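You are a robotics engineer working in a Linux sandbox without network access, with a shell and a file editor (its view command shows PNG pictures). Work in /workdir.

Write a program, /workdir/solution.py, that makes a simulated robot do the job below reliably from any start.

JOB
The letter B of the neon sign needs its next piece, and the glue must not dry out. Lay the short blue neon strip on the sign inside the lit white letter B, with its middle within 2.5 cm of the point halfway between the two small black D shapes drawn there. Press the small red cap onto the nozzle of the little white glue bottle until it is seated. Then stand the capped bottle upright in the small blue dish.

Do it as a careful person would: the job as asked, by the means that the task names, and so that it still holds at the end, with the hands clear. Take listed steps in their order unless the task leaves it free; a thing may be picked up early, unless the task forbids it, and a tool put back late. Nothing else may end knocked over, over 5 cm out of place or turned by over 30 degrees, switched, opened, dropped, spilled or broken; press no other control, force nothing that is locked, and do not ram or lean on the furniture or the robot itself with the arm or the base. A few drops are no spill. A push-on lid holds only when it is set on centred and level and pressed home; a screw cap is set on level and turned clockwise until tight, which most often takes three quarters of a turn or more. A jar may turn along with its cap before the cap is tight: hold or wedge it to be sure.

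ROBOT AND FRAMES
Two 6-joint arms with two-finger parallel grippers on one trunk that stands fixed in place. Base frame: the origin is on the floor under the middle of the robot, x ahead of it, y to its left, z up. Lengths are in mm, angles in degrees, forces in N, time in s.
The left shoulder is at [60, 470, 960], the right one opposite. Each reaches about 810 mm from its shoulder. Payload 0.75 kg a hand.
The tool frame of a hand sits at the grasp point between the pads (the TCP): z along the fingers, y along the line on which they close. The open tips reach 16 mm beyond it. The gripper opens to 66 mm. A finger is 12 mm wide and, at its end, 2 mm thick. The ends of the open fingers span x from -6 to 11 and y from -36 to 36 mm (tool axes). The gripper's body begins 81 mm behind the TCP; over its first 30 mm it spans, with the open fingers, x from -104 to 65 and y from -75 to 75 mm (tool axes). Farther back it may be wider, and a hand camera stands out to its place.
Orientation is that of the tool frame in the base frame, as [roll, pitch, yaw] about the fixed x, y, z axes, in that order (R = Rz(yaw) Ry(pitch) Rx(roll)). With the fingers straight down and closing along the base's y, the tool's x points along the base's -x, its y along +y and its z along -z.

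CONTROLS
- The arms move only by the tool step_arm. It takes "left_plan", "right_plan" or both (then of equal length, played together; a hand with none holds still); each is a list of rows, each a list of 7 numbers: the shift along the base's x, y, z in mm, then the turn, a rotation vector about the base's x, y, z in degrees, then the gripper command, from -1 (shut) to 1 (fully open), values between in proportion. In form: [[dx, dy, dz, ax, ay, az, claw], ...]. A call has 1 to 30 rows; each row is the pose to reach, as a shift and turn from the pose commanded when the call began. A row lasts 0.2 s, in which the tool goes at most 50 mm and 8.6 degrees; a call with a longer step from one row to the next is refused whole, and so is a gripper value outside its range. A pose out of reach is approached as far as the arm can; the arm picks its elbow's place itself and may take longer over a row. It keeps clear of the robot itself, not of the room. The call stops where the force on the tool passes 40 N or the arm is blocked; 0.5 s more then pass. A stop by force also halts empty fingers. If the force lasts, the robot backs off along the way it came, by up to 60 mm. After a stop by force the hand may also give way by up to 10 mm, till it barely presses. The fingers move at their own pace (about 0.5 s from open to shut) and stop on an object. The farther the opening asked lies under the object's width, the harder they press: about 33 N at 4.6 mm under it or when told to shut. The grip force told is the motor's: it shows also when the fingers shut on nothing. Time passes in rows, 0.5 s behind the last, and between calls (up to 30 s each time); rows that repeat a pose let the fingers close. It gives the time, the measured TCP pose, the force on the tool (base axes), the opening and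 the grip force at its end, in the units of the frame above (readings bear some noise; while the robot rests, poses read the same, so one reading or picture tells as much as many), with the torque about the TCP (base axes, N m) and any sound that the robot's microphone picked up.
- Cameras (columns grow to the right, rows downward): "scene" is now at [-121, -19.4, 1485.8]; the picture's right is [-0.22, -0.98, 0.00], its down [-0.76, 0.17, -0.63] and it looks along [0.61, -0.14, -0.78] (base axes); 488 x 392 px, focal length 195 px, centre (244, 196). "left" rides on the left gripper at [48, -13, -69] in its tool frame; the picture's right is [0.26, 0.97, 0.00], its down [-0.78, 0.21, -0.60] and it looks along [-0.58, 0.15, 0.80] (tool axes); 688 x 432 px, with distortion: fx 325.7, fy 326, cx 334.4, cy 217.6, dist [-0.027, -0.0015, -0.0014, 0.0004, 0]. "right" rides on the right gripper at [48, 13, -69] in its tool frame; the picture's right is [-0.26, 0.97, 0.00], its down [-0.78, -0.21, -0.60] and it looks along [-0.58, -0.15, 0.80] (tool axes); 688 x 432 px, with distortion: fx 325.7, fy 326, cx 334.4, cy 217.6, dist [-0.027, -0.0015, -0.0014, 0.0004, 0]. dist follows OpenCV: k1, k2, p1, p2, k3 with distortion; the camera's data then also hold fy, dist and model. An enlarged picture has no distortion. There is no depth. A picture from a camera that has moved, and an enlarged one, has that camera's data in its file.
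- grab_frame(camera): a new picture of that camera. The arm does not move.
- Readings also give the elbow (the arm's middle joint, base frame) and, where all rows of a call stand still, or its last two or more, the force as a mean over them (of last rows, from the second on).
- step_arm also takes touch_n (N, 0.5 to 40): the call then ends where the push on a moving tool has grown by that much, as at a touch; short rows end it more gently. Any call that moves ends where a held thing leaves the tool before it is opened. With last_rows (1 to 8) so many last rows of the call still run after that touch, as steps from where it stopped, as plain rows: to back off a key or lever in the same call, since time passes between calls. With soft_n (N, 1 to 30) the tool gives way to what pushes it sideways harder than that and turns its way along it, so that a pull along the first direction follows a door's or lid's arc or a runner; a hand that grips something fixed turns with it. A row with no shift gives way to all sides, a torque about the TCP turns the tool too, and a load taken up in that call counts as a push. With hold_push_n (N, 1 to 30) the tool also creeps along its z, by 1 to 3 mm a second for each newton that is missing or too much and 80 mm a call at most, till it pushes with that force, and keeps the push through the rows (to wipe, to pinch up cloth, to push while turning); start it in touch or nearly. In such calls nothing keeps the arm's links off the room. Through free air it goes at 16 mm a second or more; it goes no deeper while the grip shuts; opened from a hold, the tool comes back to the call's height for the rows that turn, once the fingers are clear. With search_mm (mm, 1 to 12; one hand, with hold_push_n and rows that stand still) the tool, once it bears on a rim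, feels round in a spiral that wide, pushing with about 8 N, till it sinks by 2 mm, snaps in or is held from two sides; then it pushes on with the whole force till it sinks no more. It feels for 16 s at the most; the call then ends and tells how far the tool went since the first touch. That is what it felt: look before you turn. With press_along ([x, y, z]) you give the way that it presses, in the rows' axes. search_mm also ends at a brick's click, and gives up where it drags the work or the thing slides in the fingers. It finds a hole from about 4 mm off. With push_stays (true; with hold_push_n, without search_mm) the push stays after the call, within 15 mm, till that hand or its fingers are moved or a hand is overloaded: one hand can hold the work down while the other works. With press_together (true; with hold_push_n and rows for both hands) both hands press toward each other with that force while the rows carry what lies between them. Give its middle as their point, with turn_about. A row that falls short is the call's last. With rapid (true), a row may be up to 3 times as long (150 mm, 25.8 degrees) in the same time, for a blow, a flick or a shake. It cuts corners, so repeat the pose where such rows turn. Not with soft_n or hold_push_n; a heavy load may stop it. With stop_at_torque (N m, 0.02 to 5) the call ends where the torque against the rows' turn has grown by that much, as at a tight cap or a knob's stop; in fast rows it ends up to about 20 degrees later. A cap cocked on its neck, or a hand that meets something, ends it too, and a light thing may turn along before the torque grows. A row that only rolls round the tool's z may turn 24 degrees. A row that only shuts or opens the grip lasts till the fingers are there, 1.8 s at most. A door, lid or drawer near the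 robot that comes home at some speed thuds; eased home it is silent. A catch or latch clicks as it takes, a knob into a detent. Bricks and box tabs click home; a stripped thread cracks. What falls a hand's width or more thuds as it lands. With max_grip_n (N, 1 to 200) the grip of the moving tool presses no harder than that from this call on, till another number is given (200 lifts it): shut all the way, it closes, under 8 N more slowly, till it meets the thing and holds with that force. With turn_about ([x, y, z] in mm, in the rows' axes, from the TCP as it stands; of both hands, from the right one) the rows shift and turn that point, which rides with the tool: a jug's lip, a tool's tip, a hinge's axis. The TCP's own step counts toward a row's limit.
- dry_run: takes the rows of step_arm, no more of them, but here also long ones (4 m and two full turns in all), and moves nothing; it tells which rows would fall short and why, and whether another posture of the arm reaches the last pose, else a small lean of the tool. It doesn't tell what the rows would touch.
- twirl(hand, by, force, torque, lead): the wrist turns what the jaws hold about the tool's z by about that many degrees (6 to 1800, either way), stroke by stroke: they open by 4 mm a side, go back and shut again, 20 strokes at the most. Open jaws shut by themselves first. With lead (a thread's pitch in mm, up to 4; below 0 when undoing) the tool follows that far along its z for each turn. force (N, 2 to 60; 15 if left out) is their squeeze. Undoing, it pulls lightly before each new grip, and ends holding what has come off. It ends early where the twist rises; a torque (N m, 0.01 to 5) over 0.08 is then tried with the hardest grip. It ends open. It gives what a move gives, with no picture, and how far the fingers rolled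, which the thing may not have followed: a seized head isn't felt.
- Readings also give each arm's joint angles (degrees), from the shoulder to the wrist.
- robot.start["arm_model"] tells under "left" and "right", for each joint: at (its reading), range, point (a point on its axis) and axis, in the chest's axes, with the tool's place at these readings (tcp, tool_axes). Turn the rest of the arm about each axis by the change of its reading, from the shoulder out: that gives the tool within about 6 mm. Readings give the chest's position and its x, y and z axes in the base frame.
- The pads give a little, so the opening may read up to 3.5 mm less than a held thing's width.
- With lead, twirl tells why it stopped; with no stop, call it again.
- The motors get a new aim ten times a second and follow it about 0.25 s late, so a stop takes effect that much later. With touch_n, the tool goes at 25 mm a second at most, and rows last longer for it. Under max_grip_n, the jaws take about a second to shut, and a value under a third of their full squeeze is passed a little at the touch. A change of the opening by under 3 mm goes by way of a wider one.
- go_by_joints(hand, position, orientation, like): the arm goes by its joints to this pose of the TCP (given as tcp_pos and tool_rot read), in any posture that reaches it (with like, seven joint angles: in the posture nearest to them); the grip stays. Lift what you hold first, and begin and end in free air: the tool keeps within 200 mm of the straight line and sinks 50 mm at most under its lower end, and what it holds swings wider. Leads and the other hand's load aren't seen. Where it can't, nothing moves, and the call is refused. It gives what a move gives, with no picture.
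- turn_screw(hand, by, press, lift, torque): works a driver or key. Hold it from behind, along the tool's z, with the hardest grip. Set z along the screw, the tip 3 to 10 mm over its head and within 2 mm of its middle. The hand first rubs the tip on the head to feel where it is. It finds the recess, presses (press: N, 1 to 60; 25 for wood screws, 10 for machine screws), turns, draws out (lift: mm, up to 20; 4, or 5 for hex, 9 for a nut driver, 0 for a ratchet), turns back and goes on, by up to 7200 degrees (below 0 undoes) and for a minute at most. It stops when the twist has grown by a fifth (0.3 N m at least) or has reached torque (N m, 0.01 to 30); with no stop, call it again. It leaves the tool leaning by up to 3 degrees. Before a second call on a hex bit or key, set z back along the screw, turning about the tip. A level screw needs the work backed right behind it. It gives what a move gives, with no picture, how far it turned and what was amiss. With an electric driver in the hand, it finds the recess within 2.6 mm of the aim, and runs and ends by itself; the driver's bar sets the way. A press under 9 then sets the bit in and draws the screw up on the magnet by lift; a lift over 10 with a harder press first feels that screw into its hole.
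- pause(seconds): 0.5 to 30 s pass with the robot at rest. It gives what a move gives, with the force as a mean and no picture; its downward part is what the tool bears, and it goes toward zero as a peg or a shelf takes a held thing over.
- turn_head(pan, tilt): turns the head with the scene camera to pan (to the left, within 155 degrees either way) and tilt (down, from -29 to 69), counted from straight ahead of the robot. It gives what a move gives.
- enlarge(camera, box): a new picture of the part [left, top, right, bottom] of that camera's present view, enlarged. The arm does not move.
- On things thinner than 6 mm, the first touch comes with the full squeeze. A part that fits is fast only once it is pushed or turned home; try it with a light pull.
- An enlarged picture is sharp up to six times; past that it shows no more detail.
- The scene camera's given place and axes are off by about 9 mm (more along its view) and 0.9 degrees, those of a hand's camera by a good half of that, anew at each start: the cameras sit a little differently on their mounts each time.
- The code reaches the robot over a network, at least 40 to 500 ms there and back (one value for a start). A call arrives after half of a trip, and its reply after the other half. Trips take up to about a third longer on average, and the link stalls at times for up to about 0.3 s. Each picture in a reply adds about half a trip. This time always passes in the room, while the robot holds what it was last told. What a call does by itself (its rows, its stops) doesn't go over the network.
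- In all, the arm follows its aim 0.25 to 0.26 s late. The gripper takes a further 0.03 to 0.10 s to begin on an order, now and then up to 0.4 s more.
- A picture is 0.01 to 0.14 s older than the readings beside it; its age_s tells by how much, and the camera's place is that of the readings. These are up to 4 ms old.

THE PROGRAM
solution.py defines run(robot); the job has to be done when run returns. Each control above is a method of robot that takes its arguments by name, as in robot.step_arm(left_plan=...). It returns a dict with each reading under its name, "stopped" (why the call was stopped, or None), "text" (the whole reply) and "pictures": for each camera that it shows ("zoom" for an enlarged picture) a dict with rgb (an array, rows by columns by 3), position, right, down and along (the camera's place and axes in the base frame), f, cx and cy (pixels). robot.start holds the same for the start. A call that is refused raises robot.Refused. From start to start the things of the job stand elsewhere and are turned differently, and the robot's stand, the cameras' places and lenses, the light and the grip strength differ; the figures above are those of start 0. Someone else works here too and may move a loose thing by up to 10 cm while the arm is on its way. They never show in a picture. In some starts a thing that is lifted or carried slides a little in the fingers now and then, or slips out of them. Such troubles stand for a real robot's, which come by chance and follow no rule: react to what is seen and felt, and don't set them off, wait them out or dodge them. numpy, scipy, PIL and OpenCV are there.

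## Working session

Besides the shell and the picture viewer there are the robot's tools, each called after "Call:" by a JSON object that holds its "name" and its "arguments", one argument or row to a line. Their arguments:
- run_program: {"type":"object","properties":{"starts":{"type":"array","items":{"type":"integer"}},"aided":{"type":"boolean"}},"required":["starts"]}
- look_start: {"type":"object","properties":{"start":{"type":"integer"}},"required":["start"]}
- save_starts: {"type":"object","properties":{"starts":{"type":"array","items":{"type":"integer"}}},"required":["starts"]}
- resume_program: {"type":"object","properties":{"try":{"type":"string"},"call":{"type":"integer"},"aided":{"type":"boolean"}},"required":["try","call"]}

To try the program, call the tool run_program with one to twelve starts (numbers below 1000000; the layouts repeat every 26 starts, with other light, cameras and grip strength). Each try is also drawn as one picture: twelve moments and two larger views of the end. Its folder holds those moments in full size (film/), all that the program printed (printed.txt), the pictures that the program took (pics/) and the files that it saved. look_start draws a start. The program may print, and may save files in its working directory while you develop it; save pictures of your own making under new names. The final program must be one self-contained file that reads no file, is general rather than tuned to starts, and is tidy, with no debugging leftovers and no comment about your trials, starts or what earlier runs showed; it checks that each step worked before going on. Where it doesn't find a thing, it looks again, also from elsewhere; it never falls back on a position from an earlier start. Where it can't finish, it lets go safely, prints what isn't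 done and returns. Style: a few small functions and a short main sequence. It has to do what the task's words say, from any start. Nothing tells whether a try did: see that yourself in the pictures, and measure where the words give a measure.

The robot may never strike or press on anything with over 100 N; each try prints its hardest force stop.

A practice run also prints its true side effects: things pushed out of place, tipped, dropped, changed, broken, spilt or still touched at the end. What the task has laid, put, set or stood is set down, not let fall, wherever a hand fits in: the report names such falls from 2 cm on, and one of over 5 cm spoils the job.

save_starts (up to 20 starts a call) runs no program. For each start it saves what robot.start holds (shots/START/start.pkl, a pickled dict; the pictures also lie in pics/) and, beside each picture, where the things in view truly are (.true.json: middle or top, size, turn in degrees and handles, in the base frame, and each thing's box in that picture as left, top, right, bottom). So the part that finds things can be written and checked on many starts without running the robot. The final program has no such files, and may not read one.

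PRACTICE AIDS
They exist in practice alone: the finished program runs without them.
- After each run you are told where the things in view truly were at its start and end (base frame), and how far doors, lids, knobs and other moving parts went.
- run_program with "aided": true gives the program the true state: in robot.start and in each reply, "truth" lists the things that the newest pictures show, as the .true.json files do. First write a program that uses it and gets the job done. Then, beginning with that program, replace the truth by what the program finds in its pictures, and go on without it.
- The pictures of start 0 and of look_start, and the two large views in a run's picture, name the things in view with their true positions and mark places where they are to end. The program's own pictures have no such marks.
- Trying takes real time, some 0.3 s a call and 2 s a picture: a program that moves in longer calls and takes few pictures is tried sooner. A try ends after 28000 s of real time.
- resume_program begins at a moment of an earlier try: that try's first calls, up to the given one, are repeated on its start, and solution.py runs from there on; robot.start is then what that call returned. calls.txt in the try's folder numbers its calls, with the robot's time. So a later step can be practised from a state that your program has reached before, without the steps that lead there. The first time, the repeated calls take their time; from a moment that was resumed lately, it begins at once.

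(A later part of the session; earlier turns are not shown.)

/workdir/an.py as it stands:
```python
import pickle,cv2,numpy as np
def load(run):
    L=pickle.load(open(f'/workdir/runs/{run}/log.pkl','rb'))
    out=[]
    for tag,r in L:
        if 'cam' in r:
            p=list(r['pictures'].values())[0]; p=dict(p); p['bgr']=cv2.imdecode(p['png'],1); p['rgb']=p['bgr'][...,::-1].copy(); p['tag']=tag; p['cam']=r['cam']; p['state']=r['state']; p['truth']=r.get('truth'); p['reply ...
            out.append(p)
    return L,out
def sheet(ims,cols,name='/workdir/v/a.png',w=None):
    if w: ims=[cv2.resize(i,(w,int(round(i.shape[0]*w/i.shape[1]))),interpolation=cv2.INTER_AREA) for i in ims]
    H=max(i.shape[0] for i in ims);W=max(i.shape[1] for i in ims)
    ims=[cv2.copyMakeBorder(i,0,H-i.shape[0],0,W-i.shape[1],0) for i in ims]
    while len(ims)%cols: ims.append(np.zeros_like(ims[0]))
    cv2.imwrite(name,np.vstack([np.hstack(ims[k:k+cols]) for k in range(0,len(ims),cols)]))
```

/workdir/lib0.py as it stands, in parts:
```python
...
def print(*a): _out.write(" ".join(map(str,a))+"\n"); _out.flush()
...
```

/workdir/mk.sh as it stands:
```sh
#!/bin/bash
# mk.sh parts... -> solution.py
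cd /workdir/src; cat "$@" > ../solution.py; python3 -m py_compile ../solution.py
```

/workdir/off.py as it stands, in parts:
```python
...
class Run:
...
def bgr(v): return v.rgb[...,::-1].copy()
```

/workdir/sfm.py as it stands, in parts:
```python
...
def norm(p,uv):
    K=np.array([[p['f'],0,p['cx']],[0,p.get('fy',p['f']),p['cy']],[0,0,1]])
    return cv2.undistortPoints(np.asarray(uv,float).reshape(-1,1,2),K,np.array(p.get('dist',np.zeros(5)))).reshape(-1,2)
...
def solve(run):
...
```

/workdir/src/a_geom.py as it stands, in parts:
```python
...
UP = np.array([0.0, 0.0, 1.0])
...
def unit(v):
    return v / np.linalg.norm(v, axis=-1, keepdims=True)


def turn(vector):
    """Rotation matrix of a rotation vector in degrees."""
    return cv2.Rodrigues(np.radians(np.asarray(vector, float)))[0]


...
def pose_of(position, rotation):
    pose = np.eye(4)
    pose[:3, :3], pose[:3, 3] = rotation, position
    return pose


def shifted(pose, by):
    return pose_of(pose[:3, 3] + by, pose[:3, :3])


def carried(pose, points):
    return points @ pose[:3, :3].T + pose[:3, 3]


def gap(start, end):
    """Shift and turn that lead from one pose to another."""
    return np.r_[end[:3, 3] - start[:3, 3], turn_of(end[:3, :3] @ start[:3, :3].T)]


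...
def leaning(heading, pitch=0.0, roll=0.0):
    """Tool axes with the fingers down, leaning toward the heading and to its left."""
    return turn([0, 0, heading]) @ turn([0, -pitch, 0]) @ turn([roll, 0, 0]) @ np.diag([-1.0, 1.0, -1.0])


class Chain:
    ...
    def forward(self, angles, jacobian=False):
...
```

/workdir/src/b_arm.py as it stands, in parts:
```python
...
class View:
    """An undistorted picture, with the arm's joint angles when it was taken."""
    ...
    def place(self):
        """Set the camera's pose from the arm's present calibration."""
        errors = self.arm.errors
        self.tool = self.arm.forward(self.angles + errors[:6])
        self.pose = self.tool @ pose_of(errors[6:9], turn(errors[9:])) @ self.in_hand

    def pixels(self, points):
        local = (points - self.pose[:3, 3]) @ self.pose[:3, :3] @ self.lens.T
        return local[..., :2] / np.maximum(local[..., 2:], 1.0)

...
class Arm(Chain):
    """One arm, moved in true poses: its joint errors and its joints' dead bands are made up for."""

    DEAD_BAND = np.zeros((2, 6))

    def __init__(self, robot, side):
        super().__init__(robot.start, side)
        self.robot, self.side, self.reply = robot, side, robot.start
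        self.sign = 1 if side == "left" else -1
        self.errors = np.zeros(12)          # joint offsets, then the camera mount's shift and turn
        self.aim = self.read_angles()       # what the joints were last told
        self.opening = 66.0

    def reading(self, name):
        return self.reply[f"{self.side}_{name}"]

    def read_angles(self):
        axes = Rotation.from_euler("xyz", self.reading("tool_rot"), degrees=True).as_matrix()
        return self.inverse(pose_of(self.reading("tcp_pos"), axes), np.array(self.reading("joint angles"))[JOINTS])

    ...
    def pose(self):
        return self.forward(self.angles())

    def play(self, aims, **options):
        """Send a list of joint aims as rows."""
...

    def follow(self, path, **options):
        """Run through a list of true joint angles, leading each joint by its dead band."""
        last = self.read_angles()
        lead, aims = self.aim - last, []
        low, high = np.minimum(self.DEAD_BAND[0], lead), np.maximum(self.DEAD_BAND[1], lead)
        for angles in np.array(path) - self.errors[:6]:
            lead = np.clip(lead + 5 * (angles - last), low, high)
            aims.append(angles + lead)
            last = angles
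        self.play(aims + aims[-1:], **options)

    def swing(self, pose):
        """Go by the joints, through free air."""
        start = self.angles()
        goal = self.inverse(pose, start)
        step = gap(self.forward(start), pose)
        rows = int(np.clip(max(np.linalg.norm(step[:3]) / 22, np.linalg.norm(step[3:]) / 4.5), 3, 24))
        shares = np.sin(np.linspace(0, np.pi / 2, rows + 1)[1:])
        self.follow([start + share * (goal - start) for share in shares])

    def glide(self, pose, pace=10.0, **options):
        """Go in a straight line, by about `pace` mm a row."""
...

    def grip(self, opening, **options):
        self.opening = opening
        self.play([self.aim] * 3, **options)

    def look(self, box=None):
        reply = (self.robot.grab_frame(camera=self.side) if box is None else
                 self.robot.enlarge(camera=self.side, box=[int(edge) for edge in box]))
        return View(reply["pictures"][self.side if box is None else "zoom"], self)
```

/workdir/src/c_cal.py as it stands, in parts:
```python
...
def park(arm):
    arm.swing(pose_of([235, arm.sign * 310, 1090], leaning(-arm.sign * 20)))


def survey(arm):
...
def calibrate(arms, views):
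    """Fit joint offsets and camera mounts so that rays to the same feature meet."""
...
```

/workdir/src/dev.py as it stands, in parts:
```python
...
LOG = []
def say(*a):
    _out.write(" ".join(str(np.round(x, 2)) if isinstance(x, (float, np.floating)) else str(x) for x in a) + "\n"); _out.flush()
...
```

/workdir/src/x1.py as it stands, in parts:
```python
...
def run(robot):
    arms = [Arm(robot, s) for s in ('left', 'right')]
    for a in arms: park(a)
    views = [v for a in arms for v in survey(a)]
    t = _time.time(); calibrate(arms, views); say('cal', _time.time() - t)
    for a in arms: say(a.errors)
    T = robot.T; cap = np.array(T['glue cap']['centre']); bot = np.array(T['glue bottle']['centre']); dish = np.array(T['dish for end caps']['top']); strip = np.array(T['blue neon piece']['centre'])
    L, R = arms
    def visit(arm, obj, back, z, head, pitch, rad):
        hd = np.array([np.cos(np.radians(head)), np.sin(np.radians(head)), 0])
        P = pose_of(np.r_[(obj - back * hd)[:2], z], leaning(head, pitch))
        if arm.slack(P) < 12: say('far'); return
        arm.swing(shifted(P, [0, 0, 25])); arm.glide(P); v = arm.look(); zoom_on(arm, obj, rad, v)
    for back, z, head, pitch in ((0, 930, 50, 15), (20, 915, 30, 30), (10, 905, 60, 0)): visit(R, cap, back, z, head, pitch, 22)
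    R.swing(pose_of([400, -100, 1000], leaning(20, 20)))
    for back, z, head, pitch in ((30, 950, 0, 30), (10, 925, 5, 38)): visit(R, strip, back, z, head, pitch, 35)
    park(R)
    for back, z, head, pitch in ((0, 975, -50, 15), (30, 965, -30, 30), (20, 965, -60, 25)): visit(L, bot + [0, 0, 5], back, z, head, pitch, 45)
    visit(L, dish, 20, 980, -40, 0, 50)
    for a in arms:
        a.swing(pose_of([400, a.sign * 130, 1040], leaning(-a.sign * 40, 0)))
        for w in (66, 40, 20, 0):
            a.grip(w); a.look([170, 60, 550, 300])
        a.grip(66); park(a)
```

```bash
cd /workdir; cat > lagfit.py <<'E'
from off import *
rows=[]
for k,run in enumerate(sys.argv[1:]):
  r=Run(run)
  for h in ('left','right'):
    a=r.arms[h]
    for m in r.moves:
        if m['side']!=h: continue
        p=np.vstack([m['q0'],m['path']]); d=p[-1]-p[max(0,len(p)-5)]
        T,Jm=a.forward(m['q1'],True)
        rows.append(dict(g=2*k+(h=='left'),s=a.sign,d=d,dd=p[-1]-p[0],lead=m['lead'],T=T,J=Jm,q=m['q1']))
n=len(rows); G=max(x['g'] for x in rows)+1
lead=np.array([x['lead'] for x in rows]); d=np.array([x['dd'] for x in rows]); ok=abs(d)>3
for j in range(6):
    out=[]
    for name in ('dir','dir+grav','dir+cart','dir+cartg'):
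        A=[]
        for x in rows:
            f=[np.sign(x['dd'][j]),1]
            if name=='dir+grav':
                # torque of a unit weight at the tcp and at tool offsets
                f+=[x['J'][2,j]]+[np.radians(np.cross(x['J'][3:,j],x['T'][:3,c]))[2]*100 for c in (0,2)]
            if name.startswith('dir+cart'):
                Ji=np.linalg.inv(x['J'])[j]*[1,x['s'],1,x['s'],1,x['s']]
                f+=list(Ji) if name=='dir+cart' else [Ji[4]]
            A.append(f)
        A=np.array(A)[ok[:,j]]; y=lead[ok[:,j],j]
        c=np.linalg.solve(A.T@A+1e-4*np.eye(A.shape[1]),A.T@y); out.append(f'{name} {np.std(y-A@c):.2f} {c.round(2)}')
    print(j,*out,sep='\n    ')
E
python3 lagfit.py 006_start0 006_start3
```

```text
0
    dir 0.31 [-0.04  0.41]
    dir+grav 0.31 [-0.04  0.41  0.    0.    0.  ]
    dir+cart 0.27 [ 0.15  0.09 -0.67 11.31  0.02  5.36  1.38  0.48]
    dir+cartg 0.31 [-0.03  0.26 -0.38]
1
    dir 0.39 [ 0.8 -0.2]
    dir+grav 0.27 [ 1.02  1.45  0.24 -0.03 -0.65]
    dir+cart 0.30 [ 0.94  2.09 -3.98  4.36  8.08 -1.64 -0.46 -0.14]
    dir+cartg 0.38 [ 0.77 -0.58  0.87]
2
    dir 0.60 [ 0.5  -0.13]
    dir+grav 0.48 [  0.55 -11.71  -2.18   0.33   5.  ]
    dir+cart 0.40 [ 0.39 -0.7  23.58 20.14 -8.76  6.41 -6.07  4.02]
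    dir+cartg 0.55 [0.34 0.8  1.36]
3
    dir 0.59 [ 0.12 -0.88]
    dir+grav 0.34 [ 0.08 -1.12 -3.48  0.72  7.07]
    dir+cart 0.56 [ 0.16  1.81 32.36 -8.89 -8.26  1.82 -2.1   0.81]
    dir+cartg 0.59 [ 0.15 -1.12  0.27]
4
    dir 0.53 [-0.01 -0.29]
    dir+grav 0.45 [  0.07   0.13 -21.74  -0.38  42.9 ]
    dir+cart 0.42 [ 0.13 -0.86 28.63 30.33 -4.42  3.23 -1.76  3.31]
    dir+cartg 0.53 [-0.01 -0.39  0.12]
5
    dir 0.47 [-0.02  0.55]
    dir+grav 0.41 [ 0.12  0.63  2.03 -1.12 -0.1 ]
    dir+cart 0.38 [ -0.02  -0.29   7.8   -4.77 -12.44   0.94  -0.67   0.53]
    dir+cartg 0.43 [-0.04  0.24 -0.66]
```

```bash
cd /workdir; python3 - <<'E'
from off import *
for run,h in (('006_start0','right'),('006_start3','right')):
    r=Run(run); a=r.arms[h]; print(r.log[0][2][h+'_tool_rot'],r.log[0][2][h+'_tcp_pos'])
    for m in r.moves:
        if m['side']!=h: continue
        print(m['q1'].round().astype(int),(m['path'][-1]-m['q0']).round().astype(int),m['lead'].round(1),m['err'].round(1))
    
E
```

```text
[-179.5, -0.2, -179.9] [268.5, -109.4, 1081.4]
[ 42 -22 106   1  97  22] [-18 -35  37   0  -2 -37] [ 0.6 -0.7  1.1 -0.6 -0.9  0.5] [ 1.6  0.9  3.   0.1  0.8 -0.1]
[56 -5 93  0 91 46] [ 14  18 -13  -1  -5  24] [ 0.4  1.  -0.6 -0.5 -0.3  0.6] [-1.4 -1.1  2.5  0.7 -0.7  0.3]
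[62 15 72 -2 83 71] [  5  19 -22  -1  -8  25] [ 0.   0.6 -0.5  0.3 -0.3  0. ] [-0.3  1.2 -1.8 -0.5 -0.5 -0.1]
[ 39  -4 103   4  73 -16] [-22 -20  32   5 -11 -87] [ 0.8 -1.2  0.7 -1.4 -1.2  0.8] [ 0.5  1.2 -3.7  0.3  2.  -0.2]
[ 47  16  77 -11  83 -22] [  8  21 -26 -16   9  -5] [ 0.7  0.3  0.1 -1.6 -0.9  0.7] [-3.3 -1.3  2.1 -0.4  0.6  0.6]
[28 21 69 19 89 20] [-19   5  -8  30   6  42] [ 0.2  0.7 -0.7 -0.4  0.2  0.3] [-1.5 -1.3 -0.2  0.2  0.4 -0.6]
[42 26 65 -5 65 13] [ 14   5  -5 -25 -24  -6] [ 0.6  0.5 -0.8 -1.4 -0.3  0.7] [-0.3 -1.7 -3.2  0.1  1.   0.1]
[51 22 75  2 57 47] [ 8 -5  9  6 -8 33] [ 0.4 -1.5 -0.7 -0.3  0.5  0.5] [ -1.8   2.8 -17.9  -0.9   1.2   0. ]
[ 61  14  83 -14  68  93] [ 10  -8   8 -14  12  46] [-0.1 -1.4 -0.1  0.6  0.3 -0.2] [-1.3 -0.   0.7 -0.4 -0.6 -0.1]
[58 27 60 -2 69  8] [ -3  13 -24  10   1 -84] [ 0.3  0.3 -0.4 -1.3  0.   0.6] [-2.9 -0.8  0.5  0.6  1.4  0.5]
[ 64  13  79 -11  87 -15] [  7 -15  20 -10  16 -23] [ 0.6 -1.9  1.2 -1.4 -1.   0.6] [ 3.   1.8 -8.3 -1.7  0.9  0.1]
[ 42 -24 107   1  96  22] [-22 -36  28  12   9  38] [ 0.5 -0.8  1.2 -0.5 -0.5  0.9] [-3.  -3.1  4.7  0.8 -0.1 -0.2]
[52 23 79  1 63  2] [ 11  48 -29   1 -35 -18] [ 0.6  0.7 -0.8 -1.3 -0.6  0.8] [-4.2 -1.2  1.4  0.5  0.9  0.3]
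[52 25 81  0 59  2] [ 0  2  2 -1 -4  1] [ 0.5  0.7 -0.  -1.6 -0.5  1.3] [-1.9  1.7  0.1  0.2  0.1  0.6]
[ 58  16  99 -21  41  41] [  6 -10  17 -21 -17  39] [ 0.5 -1.1 -0.4 -1.4  0.   1.6] [ -0.4  -0.6 -10.7  -1.    0.3   0.5]
[ 58  16 101 -23  37  43] [ 0  1  2 -2 -3  3] [ 0.5  1.  -0.8 -1.7  0.4  2.1] [-2.1 -1.3  4.   0.4 -0.2  0.5]
[52 34 66  1 81 -9] [ -6  17 -35  23  44 -51] [ 0.3  0.5 -0.7 -0.9 -0.3  0.5] [-2.1 -1.5 -3.8 -0.3  1.4  0.1]
[52 34 69  0 77 -9] [ 0  1  3 -1 -5  0] [ 0.5  0.5 -0.1 -1.2 -0.8  1. ] [-0.2 -2.7 -0.3 -0.3  0.6  0.2]
[ 51  19  80 -12  65  34] [  0 -17  12 -12 -12  43] [ 0.3 -1.6  0.1 -0.9 -0.3  1.3] [  4.6   0.4 -12.7  -1.    0.4   0.1]
[ 41 -24 106   1  96  22] [ -9 -42  27  12  31 -12] [ 1.  -0.6  1.2 -0.7 -0.6  0.8] [-0.2 -2.3  9.7  1.5 -0.6 -0.1]
[46 25 58  0 97  5] [  4  49 -48  -1   0 -17] [ 0.4  0.5 -0.6 -0.9  0.2 -0.3] [-4.9  2.3  1.2  0.2  0.1  0.3]
[ 42 -22 106   0  96  22] [ -3 -48  49   0  -1  17] [ 0.6 -0.7  1.  -0.8 -0.8  0.9] [ 4.  -0.8  2.2 -0.4  0.1  0.3]
[-179.4, -0.4, -179.9] [279.9, -77.6, 1112.4]
[ 42 -23 106   1  97  22] [-18 -45  58   0 -14 -38] [ 0.4 -0.2  1.1 -0.8 -1.1 -0. ] [-0.9  0.6  5.   0.4  0.7 -0.3]
[56 -5 93  0 91 46] [ 14  19 -13  -1  -6  23] [ 0.1  1.3 -0.5 -0.4 -0.4 -0.1] [-1.2 -1.1  4.8  1.  -1.1  0.2]
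[62 15 72 -2 83 71] [  5  20 -22  -1  -8  25] [-0.1  1.  -0.7  0.3 -0.3 -0. ] [ 0.6 -0.1 -3.7 -0.7 -0.4  0.1]
[ 39  -4 102   4  74 -17] [-21 -20  32   5 -10 -86] [ 0.9 -1.   1.1 -1.5 -1.8  1.1] [ 1.2  0.  -0.5  0.3  2.  -0.1]
[ 47  16  77 -11  83 -23] [  8  21 -25 -16   8  -5] [ 0.7  0.6 -0.3 -1.6 -0.9  0.8] [-5.  -1.7  3.1 -0.5  0.5  0.9]
[28 21 69 19 89 20] [-19   5  -9  30   7  42] [ 0.3  0.8 -1.1 -0.6  0.2  0.4] [-1.5 -1.  -1.9  0.3  0.8 -0.7]
[42 26 65 -5 65 13] [ 14   5  -5 -25 -24  -6] [ 0.6  0.9 -1.1 -1.4 -0.2  0.9] [ 0.1 -1.1 -0.2  0.2  0.4  0.5]
[51 22 74  1 57 47] [ 8 -5  9  6 -8 34] [ 0.  -1.3 -0.1  0.1 -0.1 -0. ] [ -3.2   4.  -13.3  -0.9   1.1  -0.3]
[ 61  14  83 -13  68  93] [ 10  -8   9 -14  11  45] [-0.3 -1.  -0.2  0.6  0.2 -0.2] [-0.9  0.7  2.   0.1 -0.6  0.3]
[58 27 59 -2 70  8] [ -3  13 -24   9   1 -84] [ 0.3  0.2 -0.1 -1.1 -0.6  0.6] [-1.1 -2.7  0.8  0.2  1.5  0.2]
[ 65  13  79 -11  87 -15] [  7 -15  21 -10  16 -23] [ 0.4 -1.7  1.3 -1.4 -1.   0.5] [ 1.4  2.9 -6.2 -1.3  0.8  0.2]
[ 42 -24 107   1  97  22] [-22 -36  28  11   9  38] [ 0.7 -0.2  1.2 -0.7 -0.8  0.9] [-4.3 -4.6  5.5  0.9  0.  -0.3]
[61 26 75 -2 65 11] [ 19  51 -33  -5 -32 -12] [ 0.6  0.7 -0.9 -1.4 -0.4  0.9] [-4.7 -0.3  1.   0.3  0.4  0.9]
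[60 28 77 -3 61 11] [ 0  2  2 -1 -4  1] [ 0.2  0.8 -0.2 -1.5 -0.4  1.1] [ 1.1 -1.7  0.2 -0.1  0.   0. ]
[ 67  20  93 -26  46  51] [  7  -8  16 -22 -14  40] [ 0.2 -0.6 -0.9 -0.6  0.4  0.8] [ 0.6 -2.6 -8.9 -0.9 -0.3  0.4]
[ 67  20  96 -26  42  53] [ 0  1  1 -1 -3  2] [ 0.2  1.4 -1.2 -1.1  0.5  1.5] [-3.5 -2.6  5.3  0.6  0.1  0.6]
[59 37 61  1 84 -1] [ -8  17 -35  26  41 -53] [ 0.1  0.8 -1.2 -0.9 -0.2  0.2] [-3.3 -1.4 -4.9 -0.6  1.5 -0. ]
[59 37 65  0 79 -1] [ 0  0  3 -1 -5  0] [ 0.4  1.3 -1.4 -1.4  0.1  0.8] [-1.8 -4.6 -3.6 -0.4  0.7  0.3]
[ 51  18  81 -12  66  34] [ -8 -20  15 -12 -13  36] [ 0.2 -1.  -0.2 -1.1 -0.2  1.2] [ 1.4 -2.4 -9.6 -1.3  0.6  0.1]
[ 42 -23 106   1  96  22] [ -9 -41  26  12  30 -12] [ 0.9 -0.4  1.2 -0.7 -0.6  0.6] [ 1.  -0.6  8.8  1.3 -0.4 -0.2]
[45 25 58  0 98  5] [  3  49 -48  -1   0 -17] [ 0.6  0.6 -0.4 -1.1 -0.8  0.2] [-6.3 -0.5  3.2 -0.1  0.7  0.6]
[ 41 -23 106   0  96  21] [ -3 -48  49   0  -1  18] [ 1.1 -0.2  0.9 -0.8 -0.9  1.1] [ 4.8 -2.6  4.2  0.1 -0.4 -0.2]
```

```bash
cd /workdir; cat > lagfit.py <<'E'
from off import *
for k,run in enumerate(sys.argv[1:]):
  r=Run(run)
  for h in ('left','right'):
    a=r.arms[h]; A=[];y=[];jj=[]
    for m in r.moves:
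        if m['side']!=h: continue
        T,Jm=a.forward(m['q1'],True); Ji=np.linalg.inv(Jm); d=m['path'][-1]-m['q0']
        for j in range(6):
            if abs(d[j])<3.5: continue
            A.append(np.r_[np.eye(6)[j]*np.sign(d[j]),np.eye(6)[j],Ji[j,:3]*3,Ji[j,3:]@T[:3,:3]]);y.append(m['lead'][j]);jj.append(j)
    A=np.array(A);y=np.array(y);jj=np.array(jj)
    c=np.linalg.solve(A.T@A+np.diag([.01]*6+[.5]*6+[.05]*6),A.T@y);e=y-A@c
    print(run,h,'half',c[:6],'bias',c[6:12],'off',c[12:15]*3,c[15:],'res',np.array([e[jj==j].std() for j in range(6)]))
E
python3 lagfit.py 006_start0 006_start3
```

```text
006_start0 left half [0.14 0.75 0.28 0.21 0.21 0.32] bias [ 0.13 -0.91 -0.25 -0.03 -0.28  0.02] off [ 0.7   0.29 -6.6 ] [-1.15  0.64 -0.17] res [0.12 0.37 0.24 0.21 0.18 0.2 ]
006_start0 right half [0.08 0.86 0.48 0.19 0.22 0.25] bias [ 0.1  -0.84 -0.18 -0.11 -0.46  0.01] off [-0.14 -0.06 -5.41] [1.01 0.63 0.09] res [0.12 0.37 0.22 0.14 0.14 0.18]
006_start3 left half [0.19 0.85 0.49 0.22 0.13 0.2 ] bias [ 0.03 -0.84 -0.35 -0.06 -0.11  0.  ] off [ 0.76  0.41 -4.89] [-0.82  0.68 -0.03] res [0.13 0.33 0.22 0.17 0.17 0.23]
006_start3 right half [0.01 0.75 0.5  0.18 0.24 0.18] bias [ 0.1  -0.73 -0.16 -0.12 -0.49  0.01] off [ 0.61 -0.04 -6.4 ] [1.04 0.73 0.12] res [0.16 0.43 0.27 0.12 0.23 0.24]
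```

```bash
cd /workdir; python3 - <<'E'
from off import *
ims=[]
for run in ('006_start0','006_start3'):
  r=Run(run); V=[v for v in r.views[20:] if v.arm.side=='left' and v.f>400][:3]; b=np.array(r.T['glue bottle']['centre'])
  # triangulate the amber tip by hand-free fit: darkest-orange blob's far end
  def tan(v):
    f=cv2.GaussianBlur(v.rgb.astype(np.float32),(0,0),1.2); m=(f[...,0]-f[...,2])/(f.sum(2)+20)>0.085
    n,l,st,ce=cv2.connectedComponentsWithStats(m.astype(np.uint8)); u=v.pixels(b+[0,0,27]); i=1+np.argmin(np.linalg.norm(ce[1:]-u,axis=1)+1e3*(st[1:,4]<200)); return l==i
  def circ(c,rad,z): a=np.linspace(0,2*np.pi,60); return np.c_[c[0]+rad*np.cos(a),c[1]+rad*np.sin(a),z+0*a]
  def support(m,n=48):
    c=max(cv2.findContours(m.astype(np.uint8),cv2.RETR_EXTERNAL,cv2.CHAIN_APPROX_NONE)[0],key=cv2.contourArea)[:,0]
    a=np.linspace(0,2*np.pi,n,endpoint=False); D=np.c_[np.cos(a),np.sin(a)]; return D,(c@D.T).max(0)+0.5
  S=[support(tan(v)) for v in V]
  def res(x):
        P=np.vstack([circ(x,x[3],x[2]),circ(x,x[4],x[2]-x[5])])
        return np.concatenate([(v.pixels(P)@D.T).max(0)-s for v,(D,s) in zip(V,S)])
  o=least_squares(res,[b[0],b[1],930,1,5,20],loss='soft_l1'); print(b,o.x,np.std(o.fun)); x=o.x
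  v=V[1]; a=unit(np.cross(UP,x[:3]-v.pose[:3,3]))
  # side view: plane through the axis, facing the camera
  U,Z=np.meshgrid(np.arange(-25,25,.125),np.arange(85,-15,-.125)); P=np.r_[x[:2],x[2]-80]+U[...,None]*a+Z[...,None]*UP
  px=v.pixels(P).astype(np.float32); im=cv2.remap(bgr(v),px,None,cv2.INTER_LINEAR); im=cv2.convertScaleAbs(im,alpha=1.4)
  for z in range(0,81,10): cv2.line(im,(0,(85-z)*8),(40,(85-z)*8),(0,0,255)); cv2.putText(im,str(z),(2,(85-z)*8-2),0,.5,(0,0,255))
  ims.append(im)
  im=cv2.resize(cv2.convertScaleAbs(bgr(v),alpha=1.4),None,fx=1.85,fy=1.85)
  for rad,z in ((14.5,1),(15.5,4),(15.5,42),(12.5,50),(6,53),(6,59),(1,80)):
      cv2.polylines(im,[((v.pixels(circ(x,rad,x[2]-80+z))+.5)*1.85*16-8).astype(np.int32)],True,(0,255,0),1,cv2.LINE_AA,4)
  ims.append(im[:,400:850])
sheet(ims,4)
E
```

```text
[432.  52. 890.] [432.47  44.5  930.76   1.19   5.98  24.27] 0.933227464253016
[350. 107. 890.] [351.48 108.79 927.51   1.     6.07  24.46] 1.0619155654562227
```

View /workdir/v/a.png

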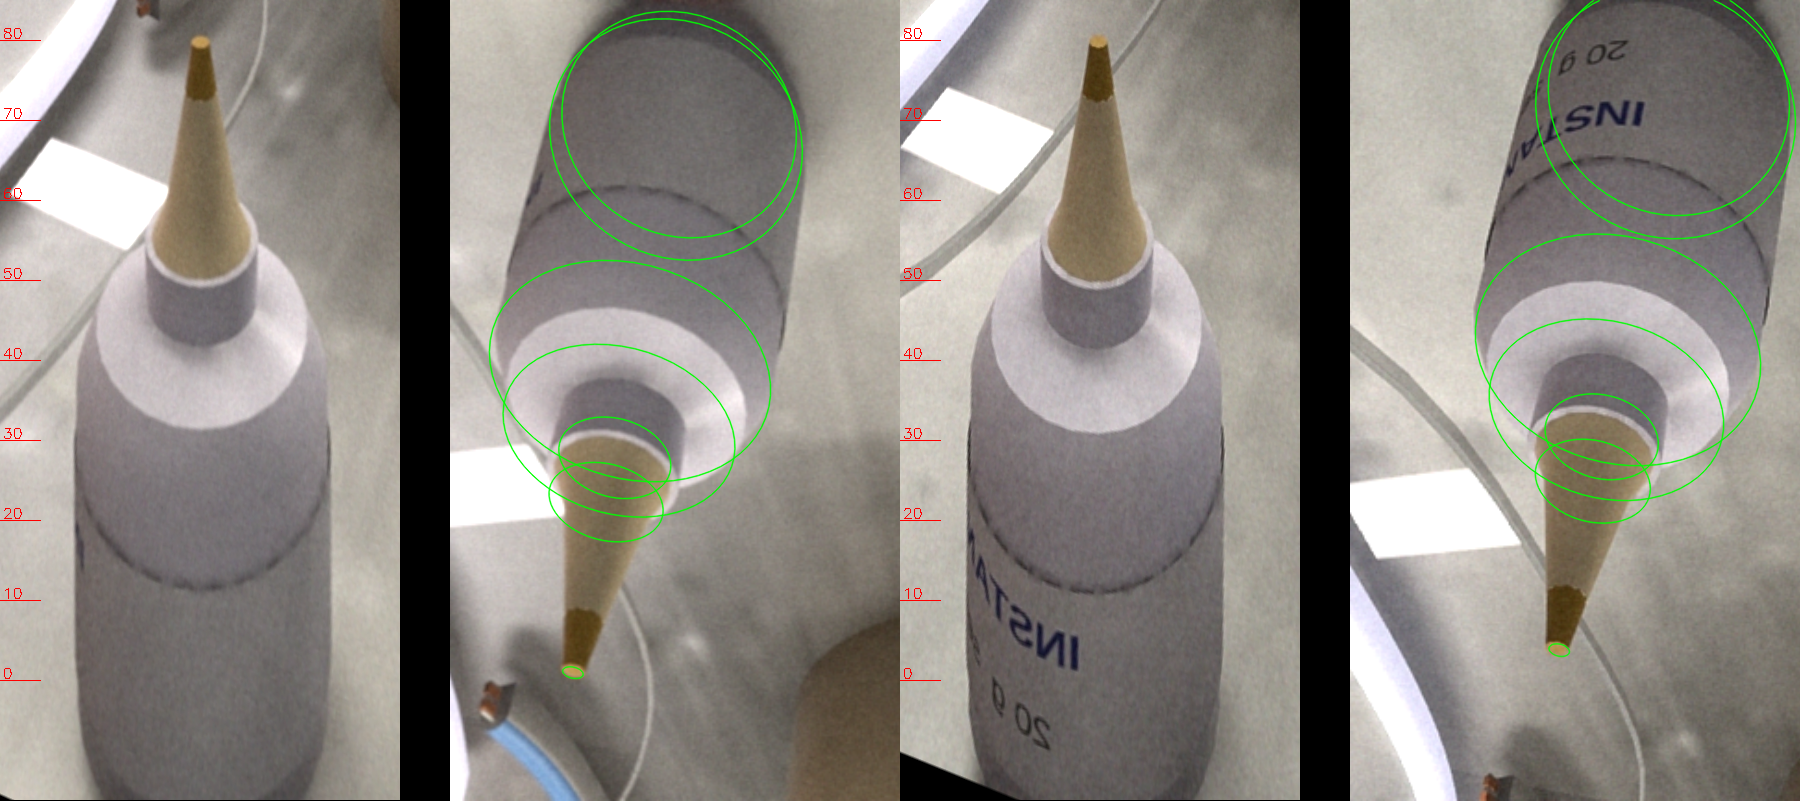

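```bash
cd /workdir; python3 - <<'E'
s=open('src/b_arm.py').read()
s=s.replace('''    DEAD_BAND = np.zeros((2, 6))
''','''    DEAD_BAND = np.array([0.17, 1.1, 0.55, 0.22, 0.33, 0.25])       # half widths
''')
s=s.replace('''        self.opening = 66.0
''','''        self.lead = np.zeros(6)             # how far the aim runs ahead of the joints in free air
        self.band = np.zeros(6)             # where the joints stand in their dead bands
        self.opening = 66.0
''')
a=s.index('    def follow');b=s.index('    def swing')
s=s[:a]+'''    def follow(self, path, free=True, **options):
        """Run through a list of true joint angles; `free` says that nothing will be touched."""
        last, aims = self.read_angles(), []
        for angles in np.array(path) - self.errors[:6]:
            band = np.clip(self.band + 4 * (angles - last), -self.DEAD_BAND, self.DEAD_BAND)
            self.lead, self.band, last = self.lead + band - self.band, band, angles
            aims.append(angles + self.lead)
        self.play(aims + aims[-1:], **options)
        if free:
            self.lead = self.aim - self.read_angles()

'''+s[b:]
s=s.replace('''    def grip(''','''    def settle(self, pose, within=0.8):
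        """Correct in free air until the tool stands at the pose."""
        for _ in range(6):
            miss = gap(self.pose(), pose)
            if np.linalg.norm(miss * [1, 1, 0.6, 0.8, 0.8, 0.4]) < within:
                break
            self.glide(pose)

    def grip(''')
open('src/b_arm.py','w').write(s)
E
cat > src/x2.py <<'E'


CAP = [(8.6, 0), (8.6, 8), (5.5, 32.6)]
NOZ = [(6.0, 55.7), (1.1, 80)]
def zoom_on(arm, point, radius):
    pic = arm.robot.start['pictures'][arm.side]
    v = View(pic, arm); 
    v.in_hand = np.linalg.inv(arm.forward(arm.zero)) @ pose_of(pic['position'], Rotation.from_matrix(np.c_[pic["right"], pic["down"], pic["along"]]).as_matrix()); v.place()
    c = v.pixels(point); r = v.f * radius / np.linalg.norm(point - v.pose[:3, 3])
    return arm.look(np.r_[c - [1.59 * r, r], c + [1.59 * r, r]].clip(0, [688, 432, 688, 432]))
def rings(prof):
    a = np.linspace(0, 2 * np.pi, 40)
    return np.vstack([np.c_[r * np.cos(a), r * np.sin(a), z + 0 * a] for r, z in prof])
def blob(m, u):
    n, l, st, ce = cv2.connectedComponentsWithStats(m.astype(np.uint8)); i = 1 + np.argmin(np.linalg.norm(ce[1:] - u, axis=1) + 1e3 * (st[1:, 4] < 200))
    return max(cv2.findContours(np.uint8(l == i), cv2.RETR_EXTERNAL, cv2.CHAIN_APPROX_NONE)[0], key=cv2.contourArea)[:, 0]
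def red(v):
    f = v.rgb.astype(float); return (f[..., 0] - f[..., 1]) / (f[..., 0] + f[..., 1] + 10) > 0.25
def tan(v):
    f = cv2.GaussianBlur(v.rgb.astype(np.float32), (0, 0), 1.2); return (f[..., 0] - f[..., 2]) / (f.sum(2) + 20) > 0.085
def fit(V, fn, prof, x0):
    a = np.linspace(0, 2 * np.pi, 48, endpoint=False); D = np.c_[np.cos(a), np.sin(a)]; P = rings(prof)
    S = [(blob(fn(v), v.pixels(x0 + P.mean(0))) @ D.T).max(0) + .5 for v in V]
    o = least_squares(lambda x: np.concatenate([(v.pixels(P + x) @ D.T).max(0) - s for v, s in zip(V, S)]), x0, loss='soft_l1')
    say('fit', o.x, np.std(o.fun)); return o.x
def heading(arm, p): return np.degrees(np.arctan2(p[1] - arm.shoulder[1], p[0] - arm.shoulder[0]))
def st(arm, tag, P=None):
    say(tag, arm.robot.n, arm.pose()[:3, 3], '' if P is None else gap(P, arm.pose()), 'F', arm.reading('ft_force'), 'w', arm.reading('width'), arm.reading('grip_force'))
def run(robot):
    arms = [Arm(robot, s) for s in ('left', 'right')]
    for a in arms: park(a)
    views = [v for a in arms for v in survey(a)]
    calibrate(arms, views)
    T = robot.T; cap = np.array(T['glue cap']['centre']) - [0, 0, 16]; bot = np.array(T['glue bottle']['centre']) - [0, 0, 40]
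    L, R = arms; a = R; pitch = 26
    def look_round(obj, z, mid, rad):
        V = []
        for dh in (-22, 22):
            hd = heading(a, obj) + dh; d = turn([0, 0, hd])[:, 0]
            a.swing(pose_of(obj - 25 * d + [0, 0, z], leaning(hd, pitch))); V.append(zoom_on(a, obj + [0, 0, mid], rad))
        return V
    a.swing(pose_of([370, -60, 1020], leaning(50, pitch)))
    bot = fit(look_round(bot, 125, 68, 28), tan, NOZ, bot)
    cap = fit(look_round(cap, 75, 16, 28), red, CAP, cap)
    Rg = leaning(heading(a, cap), pitch); G = pose_of(cap + [0, 0, 14] - 10 * Rg[:, 2], Rg)
    a.grip(36); a.swing(shifted(G, [0, 0, 45])); st(a, 'hover', shifted(G, [0, 0, 45]))
    a.glide(shifted(G, [0, 0, 15]), 6); st(a, 'down', shifted(G, [0, 0, 15])); a.glide(G, 4); st(a, 'down', G); a.settle(G); st(a, 'settled', G); a.look()
    a.grip(0, max_grip_n=20); st(a, 'shut', G); a.grip(0); st(a, 'shut', G)
    held = np.linalg.inv(a.pose()) @ pose_of(cap, np.eye(3)); held[1, 3] = 0; say('held', held[:3, 3])
    zoom_on(a, cap + [0, 0, 16], 28)
    a.glide(shifted(G, [0, 0, 92])); st(a, 'up', shifted(G, [0, 0, 92])); zoom_on(a, carried(a.pose() @ held, np.array([0, 0, 16])), 28)
    def at(z): return pose_of(bot + [0, 0, z], turn([0, 0, heading(a, bot) - heading(a, cap)])) @ np.linalg.inv(held)
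    a.glide(at(100)); st(a, 'over', at(100)); a.glide(at(86), 4); st(a, 'over', at(86)); a.settle(at(86)); st(a, 'over', at(86)); zoom_on(a, bot + [0, 0, 80], 35)
    for z in (80, 73, 66, 60):
        a.glide(at(z), 2.5); st(a, z, at(z))
    zoom_on(a, bot + [0, 0, 60], 35)
    for z in (56, 52, 48, 44, 40, 36, 32, 28, 24):
        a.glide(at(z), 2.5, free=False); st(a, z, at(z)); say('    cap z', (a.pose() @ held)[:3, 3] - bot)
        if z % 8 == 0: zoom_on(a, bot + [0, 0, 50], 35); say(T['glue cap'], T['glue bottle'])
    a.glide(at(48), 4, free=False); st(a, 'relax', at(48))
    a.glide(at(60), 3); st(a, 'pull', at(60)); zoom_on(a, bot + [0, 0, 50], 50); say(T['glue cap'], T['glue bottle'])
    say([r['text'][-200:] for n, k, r in LOG if 'click' in r.get('text', '')])
E
./mk.sh a_geom.py b_arm.py c_cal.py x2.py dev.py
```

```text
(no output)
```

Call:
{"name": "run_program", "arguments": {
  "starts": [0],
  "aided": true
}}

```text
start 0: the program ran to its end; ended at 188 s after 97 calls; force stops 0; side effects: glue tipped; picture: runs/007_start0/film.png
truly, at the start (base frame, mm): blue neon piece middle [578.0, -20.0, 860.0], turned 0.0 degrees; neon sign middle [578.0, -426.0, 857.0], turned -90.0 degrees; glue bottle middle [432.0, 52.0, 890.0], turned 13.0 degrees; dish for end caps top [388.0, 183.0, 854.0], turned 82.0 degrees; glue cap middle [380.0, -60.0, 866.0], turned -90.0 degrees; silicone end cap middle [350.0, -393.0, 857.0], turned -120.0 degrees; nearly used up roll of clear tape middle [572.0, 78.0, 873.0], turned -90.0 degrees; short jack lead middle [579.0, 166.0, 852.0]; iron cord middle [617.0, 140.0, 888.0]; yellow and black pliers middle [622.0, -171.0, 859.0], turned -67.0 degrees; power jack with screw terminals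 middle [612.0, 171.0, 856.0], turned 160.0 degrees; tube of solder wire middle [500.0, 370.0, 857.0], turned -4.0 degrees; moving handle of the yellow and black pliers middle [637.0, -158.0, 859.0], turned to -0.0 degrees (shut 0.0, open 32.0)
truly, at the end (base frame, mm): blue neon piece middle [578.0, -20.0, 860.0], turned 0.0 degrees; neon sign middle [578.0, -426.0, 857.0], turned -90.0 degrees; glue bottle middle [403.0, 8.0, 866.0], turned -35.0 degrees; dish for end caps top [388.0, 183.0, 854.0], turned 82.0 degrees; nearly used up roll of clear tape middle [572.0, 78.0, 873.0], turned -90.0 degrees; glue cap middle [551.0, 187.0, 858.0], turned 164.0 degrees; short jack lead middle [580.0, 166.0, 852.0]; iron cord middle [617.0, 140.0, 888.0]; power jack with screw terminals middle [612.0, 171.0, 856.0], turned 160.0 degrees; orange side pliers middle [655.0, 222.0, 855.0], turned 11.0 degrees; yellow and black pliers middle [622.0, -171.0, 859.0], turned -67.0 degrees; moving handle of the orange side pliers middle [643.0, 242.0, 855.0], turned to 0.0 degrees (shut 0.0, open 32.0); moving handle of the yellow and black pliers middle [637.0, -158.0, 859.0], turned to -0.0 degrees (shut 0.0, open 32.0); soldering station switch middle [746.0, 18.0, 887.0], turned to 12.0 degrees (shut -12.0, open 12.0); grinding wheel middle [373.0, 545.0, 915.0], turned to 0.0 degrees (shut 0.0, open 360.0); tube of solder wire middle [500.0, 370.0, 857.0], turned -4.0 degrees
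truly, parts that move: moving handle of the yellow and black pliers turns from 0 (shut) to 32 (open) degrees: -0 at the start, -0 to -0 on the way, -0 at the end; grinding wheel turns from 0 (shut) to 360 (open) degrees: 0 at the start, 0 to 0 on the way, 0 at the end; moving handle of the orange side pliers turns from 0 (shut) to 32 (open) degrees: 0 at the start, 0 to 0 on the way, 0 at the end; soldering station switch turns from -12 (shut) to 12 (open) degrees: 12 at the start, 12 to 12 on the way, 12 at the end; segment turns from -60 (shut) to 60 (open) degrees: 0 at the start, 0 to 0 on the way, 0 at the end; temperature dial turns from 0 (shut) to 270 (open) degrees: 180 at the start, 180 to 180 on the way, 180 at the end; segment turns from -60 (shut) to 60 (open) degrees: 0 at the start, 0 to 0 on the way, 0 at the end; segment turns from -60 (shut) to 60 (open) degrees: 0 at the start, 0 to 0 on the way, 0 at the end
```

```bash
cd /workdir; d=$(ls runs | tail -1); cat runs/$d/out.txt; python3 - $d <<'E'
from off import *
r=Run(sys.argv[1]); sheet([bgr(v) for v in r.views[24:]],3,w=600)
E
```

```text
fit [432.99  46.43 850.51] 0.5
fit [378.99 -65.09 850.06] 0.63
hover 55 [376.35 -65.51 920.93] [ 0.07  3.03  2.88  1.09 -0.71  0.72] F [3.4, 1.5, 6.0] w 36.0 0.0
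down 56 [373.85 -72.15 885.06] [-2.43 -3.61 -2.99 -0.46  0.21 -0.29] F [2.8, 2.3, 5.9] w 36.0 0.0
down 57 [374.55 -69.82 870.65] [-1.73 -1.28 -2.39 -0.29  0.75  0.31] F [-5.1, -4.6, 4.6] w 36.0 0.1
settled 60 [376.4  -68.65 873.89] [ 0.12 -0.11  0.84 -0.3  -0.38 -0.22] F [4.9, 4.0, -7.7] w 36.0 0.1
shut 62 [376.48 -67.22 875.73] [ 0.2   1.31  2.69  0.04 -0.43 -0.13] F [4.9, 5.4, -1.6] w 18.9 17.6
shut 63 [376.49 -67.03 876.23] [ 0.21  1.51  3.19  0.04 -0.44 -0.13] F [4.3, 5.2, -0.9] w 18.9 18.4
held [ 8.85  0.   24.83]
up 65 [379.12 -65.13 972.5 ] [ 2.84  3.4   7.46  0.7  -0.45 -0.34] F [-1.4, 0.9, -8.2] w 18.9 18.2
over 67 [431.14  43.29 971.65] [ 0.08 -0.74 -5.04 -0.54 -0.37 -0.2 ] F [-17.3, -23.9, -7.7] w 13.1 18.5
   STOPPED 68 stopped in row 4 (right hand): the held thing left the tool; the commanded pose is now the measured one
   SOUND 68 heard thud
over 68 [431.54  42.93 959.66] [ 0.48 -1.09 -3.04 -0.04  0.27 -0.2 ] F [-10.3, -15.4, -6.1] w 0.0 26.2
over 74 [431.59  43.33 961.38] [ 0.52 -0.7  -1.31 -0.24 -0.13  0.16] F [5.7, 7.1, 5.7] w 0.0 26.2
80 76 [430.04  44.56 954.08] [-1.02  0.53 -2.62 -0.02  0.12 -0.32] F [8.1, 9.9, 5.2] w 0.0 25.3
73 77 [431.5   43.18 947.72] [ 0.43 -0.85 -1.97  0.03  0.23  0.28] F [7.1, 11.2, 6.3] w 0.0 25.8
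66 78 [431.63  44.31 944.96] [ 0.56  0.28  2.27  0.13 -0.33 -0.19] F [6.3, 7.9, 5.7] w 0.0 26.0
60 79 [430.03  43.51 935.29] [-1.03 -0.51 -1.41 -0.24 -0.12  0.31] F [7.0, 9.6, 4.7] w 0.0 25.8
56 81 [430.67  43.12 934.84] [-0.39 -0.9   2.15  0.04  0.22  0.15] F [-4.7, -6.1, 1.5] w 0.0 25.4
    cap z [-0.5  -0.88 58.14]
{'name': 'glue cap', 'centre': [551.0, 187.0, 858.0], 'size': [20.0, 20.0, 33.0], 'yaw': 164.0, 'tilt': 98, 'foot_top_z': [843.0, 874.0]} {'name': 'glue bottle', 'centre': [403.0, 8.0, 866.0], 'size': [31.0, 31.0, 80.0], 'yaw': -35.0, 'tilt': 90, 'foot_top_z': [844.0, 887.0]}
52 83 [431.25  44.16 932.22] [ 0.19  0.13  3.53  0.35 -0.04 -0.12] F [5.1, 6.8, 5.7] w 0.0 25.7
    cap z [ 0.21  0.29 55.55]
48 84 [431.04  44.58 930.52] [-0.03  0.55  5.82  0.43 -0.1  -0.11] F [4.8, 4.9, 6.0] w 0.0 25.9
    cap z [ 0.03  0.74 53.84]
{'name': 'glue cap', 'centre': [551.0, 187.0, 858.0], 'size': [20.0, 20.0, 33.0], 'yaw': 164.0, 'tilt': 98, 'foot_top_z': [843.0, 874.0]} {'name': 'glue bottle', 'centre': [403.0, 8.0, 866.0], 'size': [31.0, 31.0, 80.0], 'yaw': -35.0, 'tilt': 90, 'foot_top_z': [844.0, 887.0]}
44 86 [431.29  44.09 926.42] [ 0.22  0.07  5.73  0.29 -0.42  0.34] F [-5.1, -9.2, 0.3] w 0.0 25.5
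    cap z [ 0.4   0.21 49.76]
40 87 [431.28  44.2  923.83] [ 0.21  0.18  7.14  0.4  -0.31 -0.16] F [2.9, 3.7, 6.2] w 0.0 25.9
    cap z [ 0.36  0.35 47.17]
{'name': 'glue cap', 'centre': [551.0, 187.0, 858.0], 'size': [20.0, 20.0, 33.0], 'yaw': 164.0, 'tilt': 98, 'foot_top_z': [843.0, 874.0]} {'name': 'glue bottle', 'centre': [403.0, 8.0, 866.0], 'size': [31.0, 31.0, 80.0], 'yaw': -35.0, 'tilt': 90, 'foot_top_z': [844.0, 887.0]}
36 89 [429.18  45.05 917.88] [-1.88  1.02  5.19  0.57 -0.07  0.42] F [2.8, 6.3, 5.5] w 0.0 25.8
    cap z [-1.87  1.29 41.22]
32 90 [431.88  43.73 915.24] [ 0.81 -0.29  6.55  0.35 -0.36 -0.07] F [2.7, 2.9, 6.3] w 0.0 25.7
    cap z [ 0.98 -0.14 38.58]
{'name': 'glue cap', 'centre': [551.0, 187.0, 858.0], 'size': [20.0, 20.0, 33.0], 'yaw': 164.0, 'tilt': 98, 'foot_top_z': [843.0, 874.0]} {'name': 'glue bottle', 'centre': [403.0, 8.0, 866.0], 'size': [31.0, 31.0, 80.0], 'yaw': -35.0, 'tilt': 90, 'foot_top_z': [844.0, 887.0]}
28 92 [431.64  44.46 912.71] [ 0.57  0.43  8.02  0.65 -0.16 -0.36] F [2.9, 2.1, 6.9] w 0.0 25.8
    cap z [ 0.67  0.72 36.06]
24 93 [431.6   44.57 907.63] [ 0.53  0.54  6.93  0.41 -0.28  0.22] F [-0.1, -1.2, 4.1] w 0.0 25.5
    cap z [ 0.65  0.74 30.96]
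{'name': 'glue cap', 'centre': [551.0, 187.0, 858.0], 'size': [20.0, 20.0, 33.0], 'yaw': 164.0, 'tilt': 98, 'foot_top_z': [843.0, 874.0]} {'name': 'glue bottle', 'centre': [403.0, 8.0, 866.0], 'size': [31.0, 31.0, 80.0], 'yaw': -35.0, 'tilt': 90, 'foot_top_z': [844.0, 887.0]}
relax 95 [432.48  45.34 929.36] [ 1.42  1.32  4.67  0.03 -0.11  0.13] F [-2.5, -3.1, -8.7] w 0.0 26.3
pull 96 [432.19  45.42 940.74] [ 1.12  1.39  4.05  0.18 -0.24  0.08] F [-0.3, 1.2, -8.4] w 0.0 25.6
{'name': 'glue cap', 'centre': [551.0, 187.0, 858.0], 'size': [20.0, 20.0, 33.0], 'yaw': 164.0, 'tilt': 98, 'foot_top_z': [843.0, 874.0]} {'name': 'glue bottle', 'centre': [403.0, 8.0, 866.0], 'size': [31.0, 31.0, 80.0], 'yaw': -35.0, 'tilt': 90, 'foot_top_z': [844.0, 887.0]}
[]Traceback (most recent call last):
  File "<stdin>", line 2, in <module>
  File "/workdir/off.py", line 20, in __init__
    a=s.arms[v['side']]; p=dict(list(s.log[v['n']][2]['pictures'].values())[0]); p['rgb']=cv2.imdecode(p['png'],1)[...,::-1]
                                ~~~~~~~~~~~~~~~~~~~~~~~~~~~~~~~~~~~~~~~~~~~^^^
IndexError: list index out of range
```

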